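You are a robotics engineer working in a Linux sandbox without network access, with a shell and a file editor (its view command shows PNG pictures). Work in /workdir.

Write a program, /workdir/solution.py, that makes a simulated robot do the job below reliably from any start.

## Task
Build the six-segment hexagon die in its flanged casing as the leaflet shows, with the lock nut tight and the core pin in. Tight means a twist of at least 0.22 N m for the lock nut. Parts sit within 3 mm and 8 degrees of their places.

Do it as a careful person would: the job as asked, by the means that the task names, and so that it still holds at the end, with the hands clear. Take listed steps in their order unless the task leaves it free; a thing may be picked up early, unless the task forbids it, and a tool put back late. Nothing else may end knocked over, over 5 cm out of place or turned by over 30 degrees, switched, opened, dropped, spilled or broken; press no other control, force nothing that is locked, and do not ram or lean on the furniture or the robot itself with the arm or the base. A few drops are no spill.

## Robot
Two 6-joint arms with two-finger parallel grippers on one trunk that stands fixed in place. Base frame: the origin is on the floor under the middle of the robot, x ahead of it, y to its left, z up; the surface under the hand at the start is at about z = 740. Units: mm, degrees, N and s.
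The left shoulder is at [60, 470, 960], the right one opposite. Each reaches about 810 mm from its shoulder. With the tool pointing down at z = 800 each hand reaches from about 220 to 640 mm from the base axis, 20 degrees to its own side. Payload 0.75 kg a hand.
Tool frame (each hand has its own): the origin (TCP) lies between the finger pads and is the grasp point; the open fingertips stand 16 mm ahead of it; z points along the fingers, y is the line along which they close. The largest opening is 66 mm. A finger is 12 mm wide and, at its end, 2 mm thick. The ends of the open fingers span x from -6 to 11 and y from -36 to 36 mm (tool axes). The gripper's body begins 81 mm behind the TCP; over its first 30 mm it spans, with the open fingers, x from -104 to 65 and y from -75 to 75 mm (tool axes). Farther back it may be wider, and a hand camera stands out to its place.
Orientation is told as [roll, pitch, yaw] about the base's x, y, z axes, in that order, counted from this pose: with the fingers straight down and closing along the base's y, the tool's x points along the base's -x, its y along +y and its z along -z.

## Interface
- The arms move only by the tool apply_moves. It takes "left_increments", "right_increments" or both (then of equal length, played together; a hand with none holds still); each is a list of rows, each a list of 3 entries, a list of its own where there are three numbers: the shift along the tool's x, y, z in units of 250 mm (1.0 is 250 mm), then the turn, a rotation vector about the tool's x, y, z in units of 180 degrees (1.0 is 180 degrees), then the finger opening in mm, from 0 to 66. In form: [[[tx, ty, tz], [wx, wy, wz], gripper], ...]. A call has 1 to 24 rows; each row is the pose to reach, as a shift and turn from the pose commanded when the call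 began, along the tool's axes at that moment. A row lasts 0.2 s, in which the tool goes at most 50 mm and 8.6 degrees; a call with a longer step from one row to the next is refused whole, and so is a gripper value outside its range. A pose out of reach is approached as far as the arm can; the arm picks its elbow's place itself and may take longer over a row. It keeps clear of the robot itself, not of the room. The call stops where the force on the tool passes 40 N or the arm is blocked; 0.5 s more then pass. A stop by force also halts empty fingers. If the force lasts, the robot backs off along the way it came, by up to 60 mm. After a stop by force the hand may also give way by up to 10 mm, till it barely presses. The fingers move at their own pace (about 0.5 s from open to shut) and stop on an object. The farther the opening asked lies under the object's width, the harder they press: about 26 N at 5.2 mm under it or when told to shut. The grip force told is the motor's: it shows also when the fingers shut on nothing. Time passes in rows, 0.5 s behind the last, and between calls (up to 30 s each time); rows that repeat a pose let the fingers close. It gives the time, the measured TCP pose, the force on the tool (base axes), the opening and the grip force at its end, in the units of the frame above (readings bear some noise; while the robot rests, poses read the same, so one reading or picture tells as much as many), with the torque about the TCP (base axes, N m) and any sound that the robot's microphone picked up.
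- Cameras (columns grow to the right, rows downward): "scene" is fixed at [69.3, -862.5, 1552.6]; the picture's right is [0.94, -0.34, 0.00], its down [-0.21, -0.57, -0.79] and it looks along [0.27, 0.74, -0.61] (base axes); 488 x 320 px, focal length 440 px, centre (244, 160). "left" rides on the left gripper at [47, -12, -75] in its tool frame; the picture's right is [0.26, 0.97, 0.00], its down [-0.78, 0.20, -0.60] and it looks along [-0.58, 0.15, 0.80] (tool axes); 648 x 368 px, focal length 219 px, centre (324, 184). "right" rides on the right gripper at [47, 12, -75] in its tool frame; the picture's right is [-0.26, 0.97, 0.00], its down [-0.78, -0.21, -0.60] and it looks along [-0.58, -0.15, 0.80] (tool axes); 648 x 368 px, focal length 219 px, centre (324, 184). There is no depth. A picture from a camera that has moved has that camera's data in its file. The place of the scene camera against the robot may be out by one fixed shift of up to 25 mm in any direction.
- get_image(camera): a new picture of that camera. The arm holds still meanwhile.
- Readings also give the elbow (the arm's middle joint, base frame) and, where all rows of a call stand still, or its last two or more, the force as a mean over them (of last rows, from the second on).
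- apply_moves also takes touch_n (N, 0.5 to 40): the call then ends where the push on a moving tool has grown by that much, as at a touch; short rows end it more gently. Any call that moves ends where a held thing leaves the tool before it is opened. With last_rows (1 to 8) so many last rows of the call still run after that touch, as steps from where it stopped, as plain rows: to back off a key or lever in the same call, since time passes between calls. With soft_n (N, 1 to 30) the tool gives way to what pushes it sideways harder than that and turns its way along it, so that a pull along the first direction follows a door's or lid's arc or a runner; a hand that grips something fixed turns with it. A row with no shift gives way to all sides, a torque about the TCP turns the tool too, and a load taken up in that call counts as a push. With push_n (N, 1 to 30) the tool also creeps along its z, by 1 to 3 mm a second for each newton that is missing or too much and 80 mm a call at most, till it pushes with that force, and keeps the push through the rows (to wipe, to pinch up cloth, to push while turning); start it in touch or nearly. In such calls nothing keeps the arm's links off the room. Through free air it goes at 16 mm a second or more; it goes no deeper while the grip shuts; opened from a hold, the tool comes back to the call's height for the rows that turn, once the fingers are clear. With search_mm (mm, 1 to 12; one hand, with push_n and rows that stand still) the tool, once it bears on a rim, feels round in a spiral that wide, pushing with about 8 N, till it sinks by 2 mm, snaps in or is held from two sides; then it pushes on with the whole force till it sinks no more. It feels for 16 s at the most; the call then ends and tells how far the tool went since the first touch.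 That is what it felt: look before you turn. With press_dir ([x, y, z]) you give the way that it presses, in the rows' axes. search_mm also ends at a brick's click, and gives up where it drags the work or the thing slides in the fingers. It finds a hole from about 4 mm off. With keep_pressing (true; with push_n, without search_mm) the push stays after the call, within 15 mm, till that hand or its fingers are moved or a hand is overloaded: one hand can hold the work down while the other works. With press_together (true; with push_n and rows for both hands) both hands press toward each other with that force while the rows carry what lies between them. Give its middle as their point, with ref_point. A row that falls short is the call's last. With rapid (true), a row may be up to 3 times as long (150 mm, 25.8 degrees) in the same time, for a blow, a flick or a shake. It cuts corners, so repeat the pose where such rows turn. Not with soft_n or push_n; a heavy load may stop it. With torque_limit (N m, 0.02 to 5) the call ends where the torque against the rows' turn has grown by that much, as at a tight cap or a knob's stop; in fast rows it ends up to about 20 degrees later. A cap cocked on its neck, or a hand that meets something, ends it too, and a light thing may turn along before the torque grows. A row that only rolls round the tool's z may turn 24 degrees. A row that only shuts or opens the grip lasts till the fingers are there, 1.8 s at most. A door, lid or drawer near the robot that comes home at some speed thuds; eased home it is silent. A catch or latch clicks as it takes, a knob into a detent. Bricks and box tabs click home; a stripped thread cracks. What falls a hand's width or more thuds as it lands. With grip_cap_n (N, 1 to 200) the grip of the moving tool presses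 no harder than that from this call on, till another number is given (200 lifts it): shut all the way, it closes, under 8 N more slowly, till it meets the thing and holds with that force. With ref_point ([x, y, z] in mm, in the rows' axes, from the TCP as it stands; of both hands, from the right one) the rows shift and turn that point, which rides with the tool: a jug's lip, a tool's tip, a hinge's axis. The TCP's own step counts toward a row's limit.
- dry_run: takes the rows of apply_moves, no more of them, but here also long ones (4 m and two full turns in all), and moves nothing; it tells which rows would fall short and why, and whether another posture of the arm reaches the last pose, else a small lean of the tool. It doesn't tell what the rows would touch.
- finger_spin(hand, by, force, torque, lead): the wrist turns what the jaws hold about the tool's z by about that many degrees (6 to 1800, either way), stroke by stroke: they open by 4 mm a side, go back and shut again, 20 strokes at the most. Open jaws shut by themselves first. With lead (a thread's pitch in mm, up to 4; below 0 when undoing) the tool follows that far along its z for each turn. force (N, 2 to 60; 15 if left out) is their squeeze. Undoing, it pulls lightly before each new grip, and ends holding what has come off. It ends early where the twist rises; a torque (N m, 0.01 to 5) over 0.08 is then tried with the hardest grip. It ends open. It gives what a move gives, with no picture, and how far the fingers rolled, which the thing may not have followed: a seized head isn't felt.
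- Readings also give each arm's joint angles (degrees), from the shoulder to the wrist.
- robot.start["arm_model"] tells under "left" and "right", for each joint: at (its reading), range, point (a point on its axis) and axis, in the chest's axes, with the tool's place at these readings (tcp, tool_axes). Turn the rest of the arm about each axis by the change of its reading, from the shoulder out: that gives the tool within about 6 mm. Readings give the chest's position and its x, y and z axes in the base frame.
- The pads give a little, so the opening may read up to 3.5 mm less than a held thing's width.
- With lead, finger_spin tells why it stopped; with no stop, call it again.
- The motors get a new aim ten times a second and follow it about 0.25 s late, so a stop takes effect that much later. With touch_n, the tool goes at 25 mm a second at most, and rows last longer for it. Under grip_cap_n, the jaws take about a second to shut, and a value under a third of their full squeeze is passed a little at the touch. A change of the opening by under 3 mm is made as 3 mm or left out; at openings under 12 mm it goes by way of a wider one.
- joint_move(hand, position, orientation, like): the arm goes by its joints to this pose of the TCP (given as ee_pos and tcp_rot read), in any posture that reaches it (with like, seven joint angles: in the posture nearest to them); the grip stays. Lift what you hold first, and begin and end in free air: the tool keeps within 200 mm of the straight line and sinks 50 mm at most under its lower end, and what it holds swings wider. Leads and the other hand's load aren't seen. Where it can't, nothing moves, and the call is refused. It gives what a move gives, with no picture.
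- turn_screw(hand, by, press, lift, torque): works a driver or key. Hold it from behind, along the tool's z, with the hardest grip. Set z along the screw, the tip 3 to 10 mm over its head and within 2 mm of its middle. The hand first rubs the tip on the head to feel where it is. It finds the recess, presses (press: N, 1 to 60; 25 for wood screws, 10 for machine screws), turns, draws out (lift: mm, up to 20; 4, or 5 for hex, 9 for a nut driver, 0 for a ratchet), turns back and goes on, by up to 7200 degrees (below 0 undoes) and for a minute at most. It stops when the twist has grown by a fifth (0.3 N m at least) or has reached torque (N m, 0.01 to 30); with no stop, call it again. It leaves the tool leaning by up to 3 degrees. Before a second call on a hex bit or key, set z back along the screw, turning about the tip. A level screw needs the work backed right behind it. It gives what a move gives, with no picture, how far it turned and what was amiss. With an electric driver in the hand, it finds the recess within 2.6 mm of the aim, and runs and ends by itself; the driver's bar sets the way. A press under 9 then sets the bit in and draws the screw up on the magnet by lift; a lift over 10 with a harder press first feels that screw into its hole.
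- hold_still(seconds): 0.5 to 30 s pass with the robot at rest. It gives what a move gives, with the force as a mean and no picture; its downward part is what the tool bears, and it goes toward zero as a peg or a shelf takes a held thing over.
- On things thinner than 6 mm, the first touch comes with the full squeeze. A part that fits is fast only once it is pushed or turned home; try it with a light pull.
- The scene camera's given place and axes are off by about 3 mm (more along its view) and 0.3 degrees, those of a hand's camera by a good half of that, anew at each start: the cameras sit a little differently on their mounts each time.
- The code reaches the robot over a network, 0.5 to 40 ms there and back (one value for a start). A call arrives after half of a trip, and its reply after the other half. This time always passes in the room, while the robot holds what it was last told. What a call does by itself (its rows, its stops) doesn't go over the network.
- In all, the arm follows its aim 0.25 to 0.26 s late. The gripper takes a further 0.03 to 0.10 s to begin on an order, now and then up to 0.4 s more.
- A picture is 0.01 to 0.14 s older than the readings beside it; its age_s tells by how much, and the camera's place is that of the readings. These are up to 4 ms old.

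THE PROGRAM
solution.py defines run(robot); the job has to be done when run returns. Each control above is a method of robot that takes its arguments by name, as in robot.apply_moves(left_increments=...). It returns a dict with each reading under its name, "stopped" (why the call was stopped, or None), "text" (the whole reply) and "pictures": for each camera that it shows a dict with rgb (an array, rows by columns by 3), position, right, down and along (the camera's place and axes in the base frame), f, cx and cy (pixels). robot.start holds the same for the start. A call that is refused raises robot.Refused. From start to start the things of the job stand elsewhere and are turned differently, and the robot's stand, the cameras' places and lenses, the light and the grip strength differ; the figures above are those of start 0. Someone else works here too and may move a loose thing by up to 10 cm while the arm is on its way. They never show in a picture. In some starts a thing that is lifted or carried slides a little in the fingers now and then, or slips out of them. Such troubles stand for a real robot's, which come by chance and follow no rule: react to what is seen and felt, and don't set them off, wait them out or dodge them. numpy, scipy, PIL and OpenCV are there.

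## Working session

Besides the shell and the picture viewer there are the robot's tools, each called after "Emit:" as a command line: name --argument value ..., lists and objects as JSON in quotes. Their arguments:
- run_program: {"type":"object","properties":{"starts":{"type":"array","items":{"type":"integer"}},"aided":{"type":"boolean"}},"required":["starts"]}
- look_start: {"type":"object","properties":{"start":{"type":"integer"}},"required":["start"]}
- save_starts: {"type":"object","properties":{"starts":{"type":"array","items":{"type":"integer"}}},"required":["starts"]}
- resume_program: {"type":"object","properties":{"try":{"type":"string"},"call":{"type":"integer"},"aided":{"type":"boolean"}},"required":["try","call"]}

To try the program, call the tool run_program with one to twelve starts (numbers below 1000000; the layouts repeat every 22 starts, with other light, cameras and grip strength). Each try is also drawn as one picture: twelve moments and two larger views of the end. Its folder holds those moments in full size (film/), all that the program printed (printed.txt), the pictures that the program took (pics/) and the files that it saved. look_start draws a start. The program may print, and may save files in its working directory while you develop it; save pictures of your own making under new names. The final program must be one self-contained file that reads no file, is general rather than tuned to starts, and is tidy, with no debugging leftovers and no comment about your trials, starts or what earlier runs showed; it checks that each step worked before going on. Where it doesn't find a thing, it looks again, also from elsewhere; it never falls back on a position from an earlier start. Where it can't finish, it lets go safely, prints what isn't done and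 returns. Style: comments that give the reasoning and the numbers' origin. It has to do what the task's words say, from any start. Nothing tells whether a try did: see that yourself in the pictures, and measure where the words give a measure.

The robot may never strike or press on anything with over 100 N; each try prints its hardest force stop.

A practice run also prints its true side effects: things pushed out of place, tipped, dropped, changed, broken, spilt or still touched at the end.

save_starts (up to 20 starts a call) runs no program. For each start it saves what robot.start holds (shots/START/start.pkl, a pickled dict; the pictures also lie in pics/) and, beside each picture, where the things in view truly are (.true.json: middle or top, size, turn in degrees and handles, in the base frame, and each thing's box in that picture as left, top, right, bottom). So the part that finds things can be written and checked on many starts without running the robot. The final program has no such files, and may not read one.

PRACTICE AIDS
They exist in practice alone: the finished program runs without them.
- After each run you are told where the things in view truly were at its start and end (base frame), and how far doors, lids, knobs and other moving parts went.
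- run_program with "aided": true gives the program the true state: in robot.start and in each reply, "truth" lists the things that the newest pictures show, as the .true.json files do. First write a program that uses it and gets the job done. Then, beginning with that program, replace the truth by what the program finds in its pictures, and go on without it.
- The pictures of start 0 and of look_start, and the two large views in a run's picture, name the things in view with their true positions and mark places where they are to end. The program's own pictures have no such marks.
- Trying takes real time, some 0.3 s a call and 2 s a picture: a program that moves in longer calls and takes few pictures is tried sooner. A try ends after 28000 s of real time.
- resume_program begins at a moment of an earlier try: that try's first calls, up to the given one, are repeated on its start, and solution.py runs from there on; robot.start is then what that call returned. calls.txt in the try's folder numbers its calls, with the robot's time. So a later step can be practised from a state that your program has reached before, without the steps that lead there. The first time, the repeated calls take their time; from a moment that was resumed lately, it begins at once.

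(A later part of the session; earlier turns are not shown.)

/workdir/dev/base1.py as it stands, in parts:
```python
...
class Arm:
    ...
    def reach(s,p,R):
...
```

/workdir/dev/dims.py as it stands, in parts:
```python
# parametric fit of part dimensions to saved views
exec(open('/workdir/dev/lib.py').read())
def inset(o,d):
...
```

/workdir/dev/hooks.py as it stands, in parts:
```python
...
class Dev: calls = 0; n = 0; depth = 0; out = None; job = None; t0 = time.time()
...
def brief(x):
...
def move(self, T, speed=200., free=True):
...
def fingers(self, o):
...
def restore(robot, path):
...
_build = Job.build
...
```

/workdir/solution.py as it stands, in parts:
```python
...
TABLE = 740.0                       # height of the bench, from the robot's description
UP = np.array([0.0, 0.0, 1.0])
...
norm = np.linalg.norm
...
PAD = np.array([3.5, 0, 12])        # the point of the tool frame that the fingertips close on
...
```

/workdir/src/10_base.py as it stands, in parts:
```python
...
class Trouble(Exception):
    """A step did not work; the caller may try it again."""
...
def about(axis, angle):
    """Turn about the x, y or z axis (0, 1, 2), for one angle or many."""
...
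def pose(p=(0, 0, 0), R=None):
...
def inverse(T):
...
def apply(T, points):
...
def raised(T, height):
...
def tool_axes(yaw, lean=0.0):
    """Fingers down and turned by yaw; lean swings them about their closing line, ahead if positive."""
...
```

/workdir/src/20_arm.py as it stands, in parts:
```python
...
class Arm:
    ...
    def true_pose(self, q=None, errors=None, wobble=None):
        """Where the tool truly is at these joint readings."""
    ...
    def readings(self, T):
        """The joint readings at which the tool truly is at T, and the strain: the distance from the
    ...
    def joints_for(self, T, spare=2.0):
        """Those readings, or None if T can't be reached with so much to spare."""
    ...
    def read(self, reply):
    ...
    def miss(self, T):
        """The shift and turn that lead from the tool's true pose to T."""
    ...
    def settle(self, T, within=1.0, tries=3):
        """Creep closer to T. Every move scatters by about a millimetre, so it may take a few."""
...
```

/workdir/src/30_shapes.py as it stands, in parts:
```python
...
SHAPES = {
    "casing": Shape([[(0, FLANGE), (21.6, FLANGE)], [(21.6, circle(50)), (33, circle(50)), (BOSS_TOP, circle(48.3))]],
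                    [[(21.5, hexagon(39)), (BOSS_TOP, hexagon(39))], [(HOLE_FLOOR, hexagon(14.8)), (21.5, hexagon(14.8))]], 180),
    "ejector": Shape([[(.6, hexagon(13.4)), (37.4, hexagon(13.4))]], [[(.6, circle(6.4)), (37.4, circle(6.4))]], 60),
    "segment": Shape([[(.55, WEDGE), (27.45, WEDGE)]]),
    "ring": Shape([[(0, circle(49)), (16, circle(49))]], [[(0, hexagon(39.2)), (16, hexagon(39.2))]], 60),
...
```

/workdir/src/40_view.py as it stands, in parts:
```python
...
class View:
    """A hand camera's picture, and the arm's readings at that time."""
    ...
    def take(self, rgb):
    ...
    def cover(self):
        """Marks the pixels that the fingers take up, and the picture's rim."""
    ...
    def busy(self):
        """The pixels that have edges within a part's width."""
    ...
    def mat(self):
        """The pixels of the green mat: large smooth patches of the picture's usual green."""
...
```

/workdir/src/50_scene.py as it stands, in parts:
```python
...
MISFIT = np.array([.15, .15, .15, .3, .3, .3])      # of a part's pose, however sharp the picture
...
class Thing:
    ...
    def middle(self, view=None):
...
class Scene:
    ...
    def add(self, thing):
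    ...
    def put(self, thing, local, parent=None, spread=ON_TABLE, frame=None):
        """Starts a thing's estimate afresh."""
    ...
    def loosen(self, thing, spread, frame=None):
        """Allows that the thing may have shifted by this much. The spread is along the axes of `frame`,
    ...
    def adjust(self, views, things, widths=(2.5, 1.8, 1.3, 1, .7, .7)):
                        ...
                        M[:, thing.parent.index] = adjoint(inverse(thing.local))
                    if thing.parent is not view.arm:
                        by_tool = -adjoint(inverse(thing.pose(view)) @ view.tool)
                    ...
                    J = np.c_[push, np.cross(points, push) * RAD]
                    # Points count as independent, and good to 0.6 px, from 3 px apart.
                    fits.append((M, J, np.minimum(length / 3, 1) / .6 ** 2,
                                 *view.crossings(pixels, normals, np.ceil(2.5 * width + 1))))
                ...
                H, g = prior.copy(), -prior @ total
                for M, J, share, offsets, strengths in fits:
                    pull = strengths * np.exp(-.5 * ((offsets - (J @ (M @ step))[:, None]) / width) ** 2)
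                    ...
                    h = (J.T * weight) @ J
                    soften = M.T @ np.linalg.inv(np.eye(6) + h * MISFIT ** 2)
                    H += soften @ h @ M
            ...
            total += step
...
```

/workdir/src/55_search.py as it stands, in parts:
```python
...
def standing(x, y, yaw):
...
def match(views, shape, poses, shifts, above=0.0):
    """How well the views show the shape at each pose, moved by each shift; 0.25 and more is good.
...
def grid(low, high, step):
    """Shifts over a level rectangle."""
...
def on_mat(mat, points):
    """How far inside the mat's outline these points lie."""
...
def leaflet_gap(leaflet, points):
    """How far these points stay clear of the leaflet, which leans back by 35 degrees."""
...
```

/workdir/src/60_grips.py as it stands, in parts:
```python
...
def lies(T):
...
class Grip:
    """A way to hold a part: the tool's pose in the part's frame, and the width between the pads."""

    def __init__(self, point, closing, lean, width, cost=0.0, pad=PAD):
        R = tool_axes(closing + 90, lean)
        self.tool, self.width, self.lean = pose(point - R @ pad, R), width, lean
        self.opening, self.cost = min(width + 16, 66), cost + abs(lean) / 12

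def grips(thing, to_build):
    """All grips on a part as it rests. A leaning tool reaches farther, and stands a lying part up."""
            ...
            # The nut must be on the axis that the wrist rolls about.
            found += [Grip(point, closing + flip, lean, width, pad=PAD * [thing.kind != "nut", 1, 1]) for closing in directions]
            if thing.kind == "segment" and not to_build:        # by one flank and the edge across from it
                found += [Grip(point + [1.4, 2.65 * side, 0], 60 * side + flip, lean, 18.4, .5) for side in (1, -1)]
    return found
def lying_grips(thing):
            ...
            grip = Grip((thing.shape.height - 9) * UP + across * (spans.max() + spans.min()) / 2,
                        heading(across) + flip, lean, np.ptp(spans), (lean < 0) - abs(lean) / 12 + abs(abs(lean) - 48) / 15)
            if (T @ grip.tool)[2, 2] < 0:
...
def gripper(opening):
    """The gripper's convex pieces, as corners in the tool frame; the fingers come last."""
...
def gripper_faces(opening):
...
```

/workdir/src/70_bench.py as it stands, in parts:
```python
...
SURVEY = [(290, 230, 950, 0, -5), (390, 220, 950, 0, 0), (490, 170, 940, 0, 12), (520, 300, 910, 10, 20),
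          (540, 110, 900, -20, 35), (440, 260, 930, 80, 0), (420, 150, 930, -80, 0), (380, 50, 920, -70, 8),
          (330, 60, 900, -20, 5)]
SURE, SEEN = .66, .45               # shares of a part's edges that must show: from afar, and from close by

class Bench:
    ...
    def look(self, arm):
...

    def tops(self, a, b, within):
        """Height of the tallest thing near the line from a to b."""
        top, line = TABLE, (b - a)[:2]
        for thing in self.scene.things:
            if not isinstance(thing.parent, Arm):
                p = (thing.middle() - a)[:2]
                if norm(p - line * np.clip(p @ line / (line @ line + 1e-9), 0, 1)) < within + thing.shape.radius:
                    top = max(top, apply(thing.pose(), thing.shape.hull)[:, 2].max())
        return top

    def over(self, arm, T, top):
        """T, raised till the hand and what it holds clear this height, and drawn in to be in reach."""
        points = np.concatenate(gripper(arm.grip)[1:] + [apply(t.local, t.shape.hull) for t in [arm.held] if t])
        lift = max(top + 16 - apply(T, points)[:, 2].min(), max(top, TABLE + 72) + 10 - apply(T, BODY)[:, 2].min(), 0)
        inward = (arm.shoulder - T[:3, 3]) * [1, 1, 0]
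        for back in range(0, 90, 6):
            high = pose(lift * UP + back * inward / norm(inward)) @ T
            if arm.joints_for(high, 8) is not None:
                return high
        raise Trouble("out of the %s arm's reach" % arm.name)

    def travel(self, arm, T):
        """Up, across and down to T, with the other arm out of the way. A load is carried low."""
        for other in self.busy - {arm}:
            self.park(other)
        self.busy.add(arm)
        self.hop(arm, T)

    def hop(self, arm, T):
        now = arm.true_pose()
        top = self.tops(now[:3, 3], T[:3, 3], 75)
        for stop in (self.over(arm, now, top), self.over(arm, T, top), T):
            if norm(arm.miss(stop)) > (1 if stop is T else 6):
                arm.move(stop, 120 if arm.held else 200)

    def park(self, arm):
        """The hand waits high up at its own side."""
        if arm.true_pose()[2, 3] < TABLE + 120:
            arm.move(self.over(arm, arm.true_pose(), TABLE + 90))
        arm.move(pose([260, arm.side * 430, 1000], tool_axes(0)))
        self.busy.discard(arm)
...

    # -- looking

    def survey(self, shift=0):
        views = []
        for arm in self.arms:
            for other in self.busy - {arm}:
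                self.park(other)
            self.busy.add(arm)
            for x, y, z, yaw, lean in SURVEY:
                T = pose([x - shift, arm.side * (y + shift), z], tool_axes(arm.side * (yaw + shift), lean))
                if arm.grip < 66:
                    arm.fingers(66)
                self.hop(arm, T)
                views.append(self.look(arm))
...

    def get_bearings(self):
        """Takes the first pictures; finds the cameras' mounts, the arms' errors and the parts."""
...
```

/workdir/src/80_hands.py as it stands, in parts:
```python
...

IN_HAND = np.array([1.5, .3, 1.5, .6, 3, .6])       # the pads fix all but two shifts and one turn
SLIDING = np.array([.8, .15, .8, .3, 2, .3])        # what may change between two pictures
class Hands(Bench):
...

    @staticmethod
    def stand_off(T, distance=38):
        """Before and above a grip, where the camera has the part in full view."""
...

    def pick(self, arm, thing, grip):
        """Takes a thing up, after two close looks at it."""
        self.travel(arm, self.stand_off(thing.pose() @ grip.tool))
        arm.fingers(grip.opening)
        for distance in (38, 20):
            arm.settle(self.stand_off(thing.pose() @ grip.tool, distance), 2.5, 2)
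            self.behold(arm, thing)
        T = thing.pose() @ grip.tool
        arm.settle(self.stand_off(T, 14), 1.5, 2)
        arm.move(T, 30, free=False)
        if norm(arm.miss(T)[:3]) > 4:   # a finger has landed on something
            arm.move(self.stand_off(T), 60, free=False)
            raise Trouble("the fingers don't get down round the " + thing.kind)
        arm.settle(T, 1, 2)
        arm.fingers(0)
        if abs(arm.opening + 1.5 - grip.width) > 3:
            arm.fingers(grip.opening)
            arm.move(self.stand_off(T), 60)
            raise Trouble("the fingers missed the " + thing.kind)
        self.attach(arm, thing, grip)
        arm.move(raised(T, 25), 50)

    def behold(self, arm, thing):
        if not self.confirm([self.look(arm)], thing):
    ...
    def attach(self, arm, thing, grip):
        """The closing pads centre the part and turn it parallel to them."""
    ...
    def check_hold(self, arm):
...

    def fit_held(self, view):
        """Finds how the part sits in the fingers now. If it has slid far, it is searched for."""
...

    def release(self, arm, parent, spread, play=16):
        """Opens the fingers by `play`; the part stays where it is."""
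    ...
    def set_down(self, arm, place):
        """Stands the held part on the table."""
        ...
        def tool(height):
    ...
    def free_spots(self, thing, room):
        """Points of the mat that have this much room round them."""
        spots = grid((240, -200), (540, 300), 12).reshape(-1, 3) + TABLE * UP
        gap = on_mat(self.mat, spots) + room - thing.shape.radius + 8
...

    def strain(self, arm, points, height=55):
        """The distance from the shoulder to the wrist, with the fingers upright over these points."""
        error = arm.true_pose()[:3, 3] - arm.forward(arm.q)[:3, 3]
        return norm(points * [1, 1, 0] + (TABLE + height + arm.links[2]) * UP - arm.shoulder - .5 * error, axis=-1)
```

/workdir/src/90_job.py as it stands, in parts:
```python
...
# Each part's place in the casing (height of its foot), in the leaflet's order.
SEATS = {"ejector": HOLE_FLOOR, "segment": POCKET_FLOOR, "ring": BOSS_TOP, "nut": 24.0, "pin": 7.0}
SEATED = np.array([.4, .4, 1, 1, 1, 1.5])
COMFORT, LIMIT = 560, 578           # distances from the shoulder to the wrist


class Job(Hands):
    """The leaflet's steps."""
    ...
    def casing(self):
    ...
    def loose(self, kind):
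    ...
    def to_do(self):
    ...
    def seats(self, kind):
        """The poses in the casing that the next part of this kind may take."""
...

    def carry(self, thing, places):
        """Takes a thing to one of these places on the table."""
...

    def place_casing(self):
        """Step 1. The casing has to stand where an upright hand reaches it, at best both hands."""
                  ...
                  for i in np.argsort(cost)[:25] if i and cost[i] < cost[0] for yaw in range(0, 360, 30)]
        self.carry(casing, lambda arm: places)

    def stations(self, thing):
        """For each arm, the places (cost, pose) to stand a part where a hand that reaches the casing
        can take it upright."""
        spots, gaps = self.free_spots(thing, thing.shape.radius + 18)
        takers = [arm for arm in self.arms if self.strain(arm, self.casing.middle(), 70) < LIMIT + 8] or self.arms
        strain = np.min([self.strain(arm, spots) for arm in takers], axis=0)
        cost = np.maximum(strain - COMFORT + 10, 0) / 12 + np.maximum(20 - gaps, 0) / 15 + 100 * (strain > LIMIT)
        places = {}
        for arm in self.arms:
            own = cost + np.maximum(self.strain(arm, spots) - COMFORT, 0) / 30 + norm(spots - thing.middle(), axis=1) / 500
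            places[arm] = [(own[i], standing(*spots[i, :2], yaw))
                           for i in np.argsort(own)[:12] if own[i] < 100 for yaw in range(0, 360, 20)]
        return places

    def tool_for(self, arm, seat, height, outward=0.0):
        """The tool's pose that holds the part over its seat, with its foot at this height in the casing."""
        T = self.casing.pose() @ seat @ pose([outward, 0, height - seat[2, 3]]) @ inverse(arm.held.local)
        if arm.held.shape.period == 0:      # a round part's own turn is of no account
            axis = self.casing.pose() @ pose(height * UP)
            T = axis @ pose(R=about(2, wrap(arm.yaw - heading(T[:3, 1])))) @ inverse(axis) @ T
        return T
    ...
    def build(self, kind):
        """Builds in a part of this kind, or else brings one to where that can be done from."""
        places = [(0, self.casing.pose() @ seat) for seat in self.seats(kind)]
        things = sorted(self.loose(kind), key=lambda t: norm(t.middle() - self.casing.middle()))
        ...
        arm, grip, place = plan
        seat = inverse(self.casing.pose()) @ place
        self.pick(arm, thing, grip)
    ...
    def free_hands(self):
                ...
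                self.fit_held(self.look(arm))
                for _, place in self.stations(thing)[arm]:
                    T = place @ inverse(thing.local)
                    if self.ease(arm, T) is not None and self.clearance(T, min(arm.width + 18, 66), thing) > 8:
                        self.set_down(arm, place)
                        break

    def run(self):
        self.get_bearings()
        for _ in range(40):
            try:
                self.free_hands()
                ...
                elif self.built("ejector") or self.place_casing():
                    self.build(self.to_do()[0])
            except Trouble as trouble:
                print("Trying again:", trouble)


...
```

```bash
cd /workdir && cat >> dev/lib.py <<'E'
import types
def loadview(f):
    d=pickle.load(open(f,'rb')); v=View.__new__(View); v.f=d['f']; v.centre=d['c']; v.T=d['T']; v.tool=d['tool']; v.opening=d['opening']; v.arm=types.SimpleNamespace(mount=d['mount']); v.take(d['rgb']); v.cover(); v.things=d['things']; return v
E
cat > dev/an10.py <<'E'
exec(open('/workdir/dev/lib.py').read())
for f in sorted(glob.glob('runs/01[124]*/v*.pkl')):
    d=pickle.load(open(f,'rb'))
    for k,T,par in d['things']:
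        L=inverse(d['tool'])@T
        if par=='Arm' and k=='segment' and d['opening']<12 and d['tool'][2,2]<-.94 and (abs(L[2,2])>.99 or 'start21/v03' in f):
            v=loadview(f); sh=SHAPES[k]
            nom=pose(PAD+[0,0,26],np.diag([1,-1,-1.])@about(2,90*np.sign(-L[1,0])))
            xs=np.arange(-4,4.1,.5); zs=np.arange(-4,10,.5); A=np.arange(-20,21,2)
            slides=np.array([[x,0,z] for x in xs for z in zs])
            S=match([v],sh,[v.tool@pose(PAD,about(1,a))@pose(-PAD)@nom for a in A],slides@v.tool[:3,:3].T,-np.inf)
            def best(m):
                s=np.where(m,S,-1); k,i=np.unravel_index(s.argmax(),s.shape); return '%.2f (a%d x%.1f z%.1f)'%(s[k,i],A[k],*slides[i,::2])
            a=np.abs(A)[:,None]; x=np.abs(slides[:,0]); z=slides[:,2]
            print(f[5:-4].replace('_start','s'),best((a<=2)&(x<=1.5)&(abs(z)<=2)),best((a<=2)&(x<=1.5)&(z>2)),best(a>4))
E
python3 dev/an10.py | awk 'NR%2==0 || /21\/v03/'
```

```text
011s0/v042 0.33 (a0 x1.5 z-0.5) 0.30 (a0 x0.5 z2.5) 0.29 (a-6 x4.0 z-3.5)
011s0/v047 0.33 (a-2 x1.0 z2.0) 0.34 (a-2 x0.0 z3.5) 0.31 (a6 x-1.5 z7.5)
011s0/v052 0.27 (a-2 x0.0 z-2.0) 0.19 (a0 x-1.5 z2.5) 0.20 (a-6 x1.0 z-4.0)
011s0/v057 0.37 (a0 x1.0 z-2.0) 0.31 (a0 x-1.5 z3.0) 0.27 (a-6 x2.0 z-3.5)
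011s0/v062 0.32 (a0 x0.0 z0.5) 0.28 (a0 x-0.5 z2.5) 0.28 (a6 x0.5 z0.0)
012s0/v035 0.34 (a0 x-1.5 z-2.0) 0.24 (a-2 x-1.5 z2.5) 0.30 (a6 x-3.0 z0.0)
012s0/v040 0.32 (a0 x0.5 z-1.0) 0.25 (a0 x-0.5 z2.5) 0.23 (a10 x1.5 z-1.0)
012s0/v050 0.30 (a-2 x0.5 z-1.5) 0.25 (a0 x-1.5 z2.5) 0.22 (a-6 x1.5 z-3.5)
012s4/v027 0.36 (a-2 x0.5 z2.0) 0.35 (a-2 x0.0 z3.0) 0.32 (a-6 x4.0 z-3.5)
012s4/v036 0.25 (a-2 x0.5 z-1.0) 0.21 (a0 x-1.0 z2.5) 0.27 (a16 x-2.5 z5.5)
012s4/v045 0.41 (a0 x0.0 z-1.5) 0.37 (a0 x-1.5 z2.5) 0.36 (a6 x-2.0 z1.0)
014s0/v031 0.33 (a-2 x0.0 z1.5) 0.31 (a0 x-0.5 z2.5) 0.32 (a6 x-0.5 z3.0)
014s11/v029 0.37 (a-2 x-0.5 z1.0) 0.38 (a-2 x-1.5 z4.0) 0.28 (a-6 x2.0 z-4.0)
014s11/v034 0.28 (a2 x-1.0 z-1.5) 0.19 (a0 x-1.5 z2.5) 0.28 (a6 x-2.0 z0.5)
014s11/v039 0.32 (a2 x-1.0 z-1.5) 0.26 (a0 x-1.5 z3.0) 0.25 (a6 x-2.5 z1.0)
014s11/v047 0.34 (a0 x1.5 z-2.0) 0.29 (a2 x-1.5 z4.0) 0.26 (a8 x0.5 z1.0)
014s11/v056 0.38 (a0 x0.5 z1.0) 0.36 (a0 x0.0 z2.5) 0.32 (a18 x0.0 z8.0)
014s11/v065 0.30 (a-2 x1.0 z-1.5) 0.25 (a2 x-1.5 z2.5) 0.31 (a-20 x-4.0 z6.5)
014s18/v034 0.29 (a-2 x1.5 z-1.0) 0.24 (a0 x0.0 z2.5) 0.29 (a-8 x3.5 z2.0)
014s18/v039 0.32 (a2 x-1.5 z2.0) 0.32 (a2 x-1.5 z2.5) 0.29 (a-8 x4.0 z-4.0)
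014s18/v044 0.29 (a0 x-0.5 z1.0) 0.26 (a0 x-1.0 z2.5) 0.26 (a-6 x2.0 z-3.5)
014s18/v049 0.30 (a-2 x0.5 z-2.0) 0.26 (a-2 x-1.5 z2.5) 0.27 (a14 x2.0 z-4.0)
014s18/v054 0.34 (a0 x0.0 z-1.5) 0.29 (a0 x-1.5 z2.5) 0.26 (a-6 x1.5 z-3.5)
014s18/v059 0.30 (a0 x1.5 z-1.5) 0.27 (a2 x0.0 z2.5) 0.28 (a6 x0.5 z1.0)
014s21/v030 0.32 (a0 x1.0 z-1.5) 0.29 (a2 x-0.5 z3.0) 0.35 (a-16 x-2.5 z5.0)
014s21/v031 0.31 (a0 x0.0 z2.0) 0.30 (a0 x-0.5 z2.5) 0.30 (a-18 x-1.5 z4.5)
014s21/v035 0.18 (a2 x1.0 z-1.5) 0.15 (a-2 x1.0 z2.5) 0.44 (a12 x3.0 z-3.0)
014s21/v039 0.37 (a0 x0.5 z1.0) 0.35 (a0 x0.0 z2.5) 0.29 (a6 x0.5 z1.5)
014s21/v040 0.34 (a0 x0.5 z1.0) 0.33 (a0 x0.0 z2.5) 0.28 (a6 x0.5 z1.5)
014s21/v048 0.26 (a2 x-1.5 z-2.0) 0.16 (a-2 x-1.5 z3.0) 0.24 (a6 x-2.0 z-1.5)
014s21/v053 0.32 (a0 x0.5 z-2.0) 0.25 (a2 x-1.5 z2.5) 0.30 (a6 x-2.5 z2.0)
014s21/v058 0.33 (a0 x1.5 z-0.5) 0.31 (a0 x0.0 z3.0) 0.30 (a-18 x-1.5 z6.5)
014s21/v066 0.29 (a-2 x-1.0 z1.0) 0.26 (a-2 x-1.5 z2.5) 0.25 (a-6 x0.0 z-2.0)
014s21/v071 0.36 (a2 x0.5 z-1.0) 0.28 (a2 x-1.0 z2.5) 0.31 (a6 x-1.0 z1.0)
014s21/v076 0.27 (a-2 x0.5 z-1.5) 0.25 (a-2 x-1.0 z3.5) 0.29 (a-14 x4.0 z6.0)
```

```bash
cd /workdir && cat > dev/ed.py <<'E'
def sub(f,a,b):
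    f='/workdir/'+f; s=open(f).read(); assert s.count(a)==1,(f,a,s.count(a)); open(f,'w').write(s.replace(a,b))
def between(f,a,b,new):
    f='/workdir/'+f; s=open(f).read(); i=s.index(a); j=s.index(b,i) if b else len(s); open(f,'w').write(s[:i]+new+s[j:])
E
python3 - <<'E'
exec(open('dev/ed.py').read())
f='src/60_grips.py'
sub(f,'''def __init__(self, point, closing, lean, width, cost=0.0, pad=PAD):''','''def __init__(self, point, closing, lean, width, cost, pad=PAD):''')
sub(f,"min(width + 16, 66), cost + abs(lean) / 12","min(round(width) + 16, 66), cost")
sub(f,'''            found += [Grip(point, closing + flip, lean, width, pad=PAD * [thing.kind != "nut", 1, 1]) for closing in directions]
''','''            pad, cost = PAD * [thing.kind != "nut", 1, 1], abs(lean) / 12
            found += [Grip(point, closing + flip, lean, width, cost, pad) for closing in directions]
''')
sub(f,"lean, 18.4, .5) for","lean, 18.4, cost + .5) for")
sub(f,"(lean < 0) - abs(lean) / 12 + abs(abs(lean) - 48) / 15)","(lean < 0) + abs(abs(lean) - 48) / 15)")
f='src/70_bench.py'
between(f,'    def tops(','    # -- looking\n','''    def tops(self, a, b, within):
        """Height of the tallest thing near the line from a to b."""
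        top, line = TABLE, (b - a)[:2]
        if any(p[2] < TABLE + 120 and on_mat(self.mat, p) < -10 for p in (a, b)):
            top += TALLEST
        for thing in self.scene.things:
            if not isinstance(thing.parent, Arm):
                p = (thing.middle() - a)[:2]
                if norm(p - line * np.clip(p @ line / (line @ line + 1e-9), 0, 1)) < within + thing.shape.radius:
                    top = max(top, apply(thing.pose(), thing.shape.hull)[:, 2].max())
        return top

    def over(self, arm, T, top):
        """T, raised till the hand and what it holds clear this height, and drawn in to be in reach."""
        points = np.concatenate(gripper(arm.grip) + [apply(t.local, t.shape.hull) for t in [arm.held] if t])
        lift = max(top + 16 - apply(T, points)[:, 2].min(), 0)
        inward = (arm.shoulder - T[:3, 3]) * [1, 1, 0]
        for back in range(0, 120, 6):
            high = pose(lift * UP + back * inward / norm(inward)) @ T
            if arm.joints_for(high, 8) is not None:
                return high
        raise Trouble("out of the %s arm's reach" % arm.name)

    def travel(self, arm, T):
        """Up, across and down to T, with the other arm out of the way."""
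        for other in self.busy - {arm}:
            self.park(other)
        self.busy.add(arm)
        now = arm.true_pose()
        top = self.tops(now[:3, 3], T[:3, 3], 75)
        for extra in range(0, 121, 15):     # as low as the gripper's body allows all along the way
            stops = [self.over(arm, P, top + extra) for P in (now, T)]
            way = [arm.true_pose(q) for q in arm.line(*map(arm.joints_for, stops))]
            if all(self.clearance(P, arm.grip, arm.held) > 12 for P in way):
                break
        for stop in stops + [T]:
            if norm(arm.miss(stop)) > (1 if stop is T else 6):
                arm.move(stop, 120 if arm.held else 200)

    def park(self, arm):
        """The hand waits high up at its own side."""
        if arm.true_pose()[2, 3] < TABLE + 120:
            arm.move(self.over(arm, arm.true_pose(), TABLE + 90))
        arm.move(pose([260, arm.side * 430, 1000], tool_axes(0)))
        self.busy.discard(arm)

    def clearance(self, T, opening, but):
        """The gap between the gripper at T and the table, the leaflet and all things `but` one.
        The fingertips may come right down to the table."""
        pieces = [apply(T, piece) for piece in gripper(opening)]
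        body = np.concatenate(pieces[:-2])
        gap = body[:, 2].min() - TABLE if pieces[-1][:, 2].min() > TABLE else 0
        if self.leaflet is not None:
            gap = min(gap, leaflet_gap(self.leaflet, np.concatenate(pieces)).min() - 5)
            off_mat = body[on_mat(self.mat, body) < -40]
            gap = min(gap, off_mat[:, 2].min(initial=np.inf) - TABLE - TALLEST + 10)
        points = [apply(inverse(T) @ t.pose(), t.shape.points[::4]) for t in self.scene.things
                  if t is not but and not isinstance(t.parent, Arm) and norm(t.middle() - T[:3, 3]) < 260]
        for faces in gripper_faces(opening) if points and gap > 0 else []:
            gap = min(gap, (np.concatenate(points) @ faces[:, :3].T + faces[:, 3]).max(1).min())
        return gap

''')
between(f,'    def survey(','    def get_bearings(','''    def survey(self, shift=0):
        views = []
        for arm in self.arms:
            for x, y, z, yaw, lean in SURVEY:
                self.travel(arm, pose([x - shift, arm.side * (y + shift), z], tool_axes(arm.side * (yaw + shift), lean)))
                if arm.grip < 66:
                    arm.fingers(66)
                views.append(self.look(arm))
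        return views

''')
sub(f,'SURE, SEEN =','''TALLEST = 72.0                      # the standing core pin; the kits beside the mat are no taller
SURE, SEEN =''')
sub(f,"on_mat(self.mat, p) < -10 for p","on_mat(self.mat, p) < -10 for p")
f='src/50_scene.py'
sub(f,'''                    fits.append((M, J, np.minimum(length / 3, 1) / .6 ** 2,''','''                    fits.append((M, J, misfit, np.minimum(length / 3, 1) / .6 ** 2,''')
sub(f,'''                    # Points count as independent''','''                    # The size of a small part in the fingers tells little about its distance.
                    ray = np.r_[inverse(T)[:3, 3] - thing.shape.middle, 0, 0, 0] * .5 / thing.shape.radius
                    misfit = np.diag(MISFIT ** 2) + np.outer(ray, ray) * (thing.parent is view.arm)
                    # Points count as independent''')
sub(f,"for M, J, share, offsets, strengths in fits","for M, J, misfit, share, offsets, strengths in fits")
sub(f,"np.eye(6) + h * MISFIT ** 2","np.eye(6) + h @ misfit")
f='src/80_hands.py'
between(f,'IN_HAND =','    @staticmethod','''IN_HAND = np.array([.9, .3, 1.2, .6, 1.5, .6])     # the pads fix all but two shifts and one turn
SLIDING = np.array([.4, .15, .8, .3, 1, .3])        # what may change between two pictures
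COMFORT, LIMIT = 555, 580           # strains; at full stretch, 606, a joint's play moves the hand by 5 mm


class Hands(Bench):
    """Taking parts up, seeing how they sit in the fingers, and setting them down."""

    def ease(self, arm, T):
        """How comfortably the arm works at these poses and just above: 0 at best, infinite if it can't."""
        q, strain = arm.readings(T)
        cost = (np.maximum(strain - COMFORT, 0) / 25) ** 2 + np.maximum(np.abs(q[..., 5]) - 60, 0) / 100
        return np.where(np.maximum(strain, arm.readings(raised(T, 35))[1]) < 594, cost, np.inf)

    def plan(self, thing, places, to_build):
        """The best (cost, arm, grip, place) to bring a thing to a place, or None.
        `places` gives, for each arm, poses and their costs."""
        choices, best = grips(thing, to_build), (np.inf,)
        tools = np.array([grip.tool for grip in choices]).reshape(-1, 4, 4)
        for arm in self.arms:
            take = self.ease(arm, thing.pose() @ tools) + [grip.cost + .3 * (arm not in self.busy) for grip in choices]
            poses, costs = places[arm]
            fit = np.flatnonzero(take < np.inf)
            totals = take[fit, None] + self.ease(arm, poses @ tools[fit, None]) + costs
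            for i in np.argsort(totals.min(1, initial=np.inf))[:150]:
                grip, T = choices[fit[i]], thing.pose() @ tools[fit[i]]
                if totals[i].min(initial=np.inf) >= best[0]:
                    break
                gap = min(self.clearance(P, grip.opening, thing) for P in (T, self.stand_off(T)))
                for k in np.argsort(totals[i])[:20 * (gap > 3)]:
                    cost = totals[i, k] + max(12 - gap, 0) / 5
                    if cost < best[0] and (to_build or self.clearance(poses[k] @ grip.tool, grip.opening, thing) > 8):
                        best = cost, arm, grip, poses[k]
        return best if best[0] < np.inf else None

''')
between(f,'    def pick(','    def behold(','''    def pick(self, arm, thing, grip):
        """Takes a thing up, after two close looks at it."""
        self.travel(arm, self.stand_off(thing.pose() @ grip.tool))
        arm.fingers(grip.opening)
        for distance in (38, 20):
            arm.settle(self.stand_off(thing.pose() @ grip.tool, distance), 2.5, 2)
            self.behold(arm, thing)
        T = thing.pose() @ grip.tool
        arm.settle(self.stand_off(T, 14), 1.5, 2)
        arm.move(T, 30, free=False)
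        if norm(arm.miss(T)[:3]) < 5:       # else a finger has landed on something
            arm.settle(T, .9, 4)
        if norm(arm.miss(T)[:3]) < 2.5:
            arm.fingers(0)
        # The pads give by 1.5 mm. A lying part may roll till its narrow way is between them.
        if not -3 - 8 * lies(thing.pose()) < arm.opening + 1.5 - grip.width < 3:
            arm.fingers(grip.opening)
            arm.move(self.stand_off(T), 60, free=False)
            raise Trouble("the fingers did not get round the " + thing.kind)
        self.attach(arm, thing, grip)
        arm.move(raised(T, 25), 50)

''')
between(f,'    def fit_held(','    def release(','''    def fit_held(self, view, sway=10):
        """Finds how the part sits in the fingers now. Many poses along the line of sight look alike,
        so the likeliest counts: no change, or else a slide the way its weight pulls."""
        arm, thing = view.arm, view.arm.held
        self.check_hold(arm)
        down = -view.tool[2, :3] * [1, 0, 1]
        down /= norm(down)
        along, across = grid((-5, -4), (12, 4), .67).reshape(-1, 3).T[:2]
        slides = np.outer(along, down) + np.outer(across, np.cross(down, [0, 1, 0]))
        angles = np.linspace(-2, 2, 21) * sway
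        turned = [pose(PAD, about(1, a)) @ pose(-PAD) @ thing.local for a in angles]
        scores = match([view], thing.shape, [view.tool @ T for T in turned], slides @ view.tool[:3, :3].T, -np.inf)
        scores -= np.maximum(.008 * along, -.015 * along) + .02 * np.abs(across) + .06 * np.abs(angles[:, None] / sway)
        k, i = np.unravel_index(scores.argmax(), scores.shape)
        local = pose(slides[i]) @ turned[k]
        if norm(apply(local, thing.shape.hull) - apply(thing.local, thing.shape.hull), axis=1).max() > 2:
            self.scene.put(thing, local, arm, IN_HAND, pose(PAD))
        else:
            self.scene.loosen(thing, SLIDING, pose(PAD))

''')
between(f,'    def strain(',None,'''    def strain(self, arm, points, height=55):
        """The arm's strain with the fingers upright over these points."""
        T = np.tile(pose(R=tool_axes(0)), np.shape(points)[:-1] + (1, 1))
        T[..., :3, 3] = points * [1, 1, 0] + (TABLE + height) * UP
        return np.minimum(arm.readings(T)[1], 606) + np.maximum(norm(T[..., :3, 3] - arm.shoulder, axis=-1) - 630, 0)
''')
sub(f,"grid((240, -200), (540, 300), 12)","grid((240, -320), (560, 340), 12)")
f='src/90_job.py'
sub(f,"COMFORT, LIMIT = 560, 578           # distances from the shoulder to the wrist\n","")
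sub(f,'"nut": 24.0, "pin": 7.0','"nut": 26.0, "pin": 8.0')
between(f,'    def carry(','    def place_casing(','''    def best_plan(self, things, places, to_build):
        """The cheapest (thing, arm, grip, place), or None. Either end of a lying part may become its top."""
        plans = []
        for thing in things:
            T = thing.local
            over = pose(thing.shape.height * UP, about(0, 180))
            for thing.local in [T] + [T @ over] * (lies(T) and thing.kind != "pin"):
                plan = self.plan(thing, places, to_build)
                plans += [(plan[0], thing, thing.local, plan[1:])] if plan else []
            thing.local = T
        if plans:
            _, thing, T, plan = min(plans, key=lambda plan: plan[0])
            if T is not thing.local:
                self.scene.put(thing, T)
            return (thing, *plan)

    def carry(self, things, places):
        """Takes one of these things to one of these places on the table."""
        plan = self.best_plan(things, places, False)
        if plan is None:
            raise Trouble("no way to take hold of the " + things[0].kind)
        thing, arm, grip, place = plan
        self.pick(arm, thing, grip)
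        self.set_down(arm, place)

''')
between(f,'    def stations(','    def tool_for(','''    def stations(self, thing):
        """For each arm, the places and their costs to stand a part where a hand that reaches the
        casing can take it upright: with room round it, and well inside the mat."""
        spots, gaps = self.free_spots(thing, thing.shape.radius + 14)
        takers = [arm for arm in self.arms if self.strain(arm, self.casing.middle(), 70) < LIMIT + 8] or self.arms
        strain = np.min([self.strain(arm, spots) for arm in takers], axis=0)
        cost = np.maximum(strain - COMFORT + 10, 0) / 12 + np.maximum(25 - gaps, 0) / 15 + 100 * (strain > LIMIT)
        cost += np.maximum(70 - on_mat(self.mat, spots), 0) / 30 + norm(spots - thing.middle(), axis=1) / 300
        places, yaws = {}, np.arange(0, 360, 20)
        for arm in self.arms:
            own = cost + np.maximum(self.strain(arm, spots) - COMFORT, 0) / 40
            best = []
            for i in np.argsort(own):
                if own[i] < 100 and len(best) < 10 and all(norm(spots[i] - spots[k]) > 20 for k in best):
                    best.append(i)
            poses = np.array([standing(*spots[i, :2], yaw) for i in best for yaw in yaws]).reshape(-1, 4, 4)
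            places[arm] = poses, np.repeat(own[best], len(yaws))
        return places

''')
between(f,'        places = [(0, self.casing.pose() @ seat)','        seat = inverse(self.casing','''        seats = np.array([self.casing.pose() @ seat for seat in self.seats(kind)])
        things = sorted(self.loose(kind), key=lambda t: norm(t.middle() - self.casing.middle()))
        plan = self.best_plan(things, dict.fromkeys(self.arms, (seats, np.zeros(len(seats)))), True)
        if plan is None:
            return self.carry(things, self.stations(things[0]))
        thing, arm, grip, place = plan
''')
sub(f,'''                for _, place in self.stations(thing)[arm]:
                    T = place @ inverse(thing.local)
                    if self.ease(arm, T) is not None and self.clearance(T, min(arm.width + 18, 66), thing) > 8:
                        self.set_down(arm, place)
                        break
''','''                places, costs = self.stations(thing)[arm]
                costs = costs + self.ease(arm, places @ inverse(thing.local))
                for k in np.argsort(costs)[:np.isfinite(costs).sum()]:
                    if self.clearance(places[k] @ inverse(thing.local), min(round(arm.width) + 18, 66), thing) > 8:
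                        self.set_down(arm, places[k])
                        break
''')
sub(f,'''        for _ in range(40):
            try:''','''        troubles = []
        while len(troubles) < 25 and troubles[-3:] != troubles[-1:] * 3 or not troubles:
            try:''')
sub(f,'''                    self.build(self.to_do()[0])
            except Trouble as trouble:
                print("Trying again:", trouble)''','''                    self.build(self.to_do()[0])
            except Trouble as trouble:
                troubles.append(str(trouble) + str(self.arms[0].q) + str(self.arms[1].q))
                print("Trying again:", trouble)''')
sub(f,"self.carry(casing, lambda arm: places)","raise SystemError('casing move not written')")
sub('src/70_bench.py',"        if any(p[2] < TABLE + 120 and on_mat","        if any(p[2] < TABLE + 120 and on_mat")
E
cat > dev/an11.py <<'E'
# offline plan test from a checkpoint
exec(open('/workdir/dev/lib.py').read()); exec(open('/workdir/dev/hooks.py').read()); Dev.out=sys.stdout
def offline(p):
    job=restore(None,p); return job
if __name__=='__main__':
  for p in sys.argv[1:]:
    job=offline(p)
    def pick(self,arm,thing,grip): print('  pick',brief(arm),brief(thing),brief(grip),arm.readings(thing.pose()@grip.tool)[1]); Dev.grip=grip
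    def sd(self,arm,place): print('  place',brief(place),arm.readings(place@Dev.grip.tool)[1]); raise SystemError
    def ins(self,arm,seat,*a,**k): print('  seat',brief(seat),arm.readings(self.casing.pose()@seat@Dev.grip.tool)[1]); raise SystemError
    Job.pick=pick; Job.set_down=sd; Job.insert=ins
    for kind in job.to_do():
        t=time.time()
        try: _build(job,kind)
        except (SystemError,Trouble) as e: Dev.depth=0; print(kind,e,'%.1fs'%(time.time()-t))
E
python3 dev/an11.py runs/014_start18/cp274.pkl runs/014_start0/cp230.pkl runs/014_start11/cp335.pkl 2>&1 | cut -c1-170
```

```text
 274    0s  > build ring
Traceback (most recent call last):
  File "/workdir/dev/an11.py", line 14, in <module>
    try: _build(job,kind)
         ~~~~~~^^^^^^^^^^
  File "<string>", line 36, in g
  File "/workdir/src/90_job.py", line 169, in build
    plan = self.best_plan(things, dict.fromkeys(self.arms, (seats, np.zeros(len(seats)))), True)
  File "/workdir/src/90_job.py", line 42, in best_plan
    for thing.local in [T] + [T @ over] * (lies(T) and thing.kind != "pin"):
                             ~~~~~~~~~~~^~~~~~~~~~~~~~~~~~~~~~~~~~~~~~~~~~~
TypeError: can't multiply sequence by non-int of type 'numpy.bool'
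```

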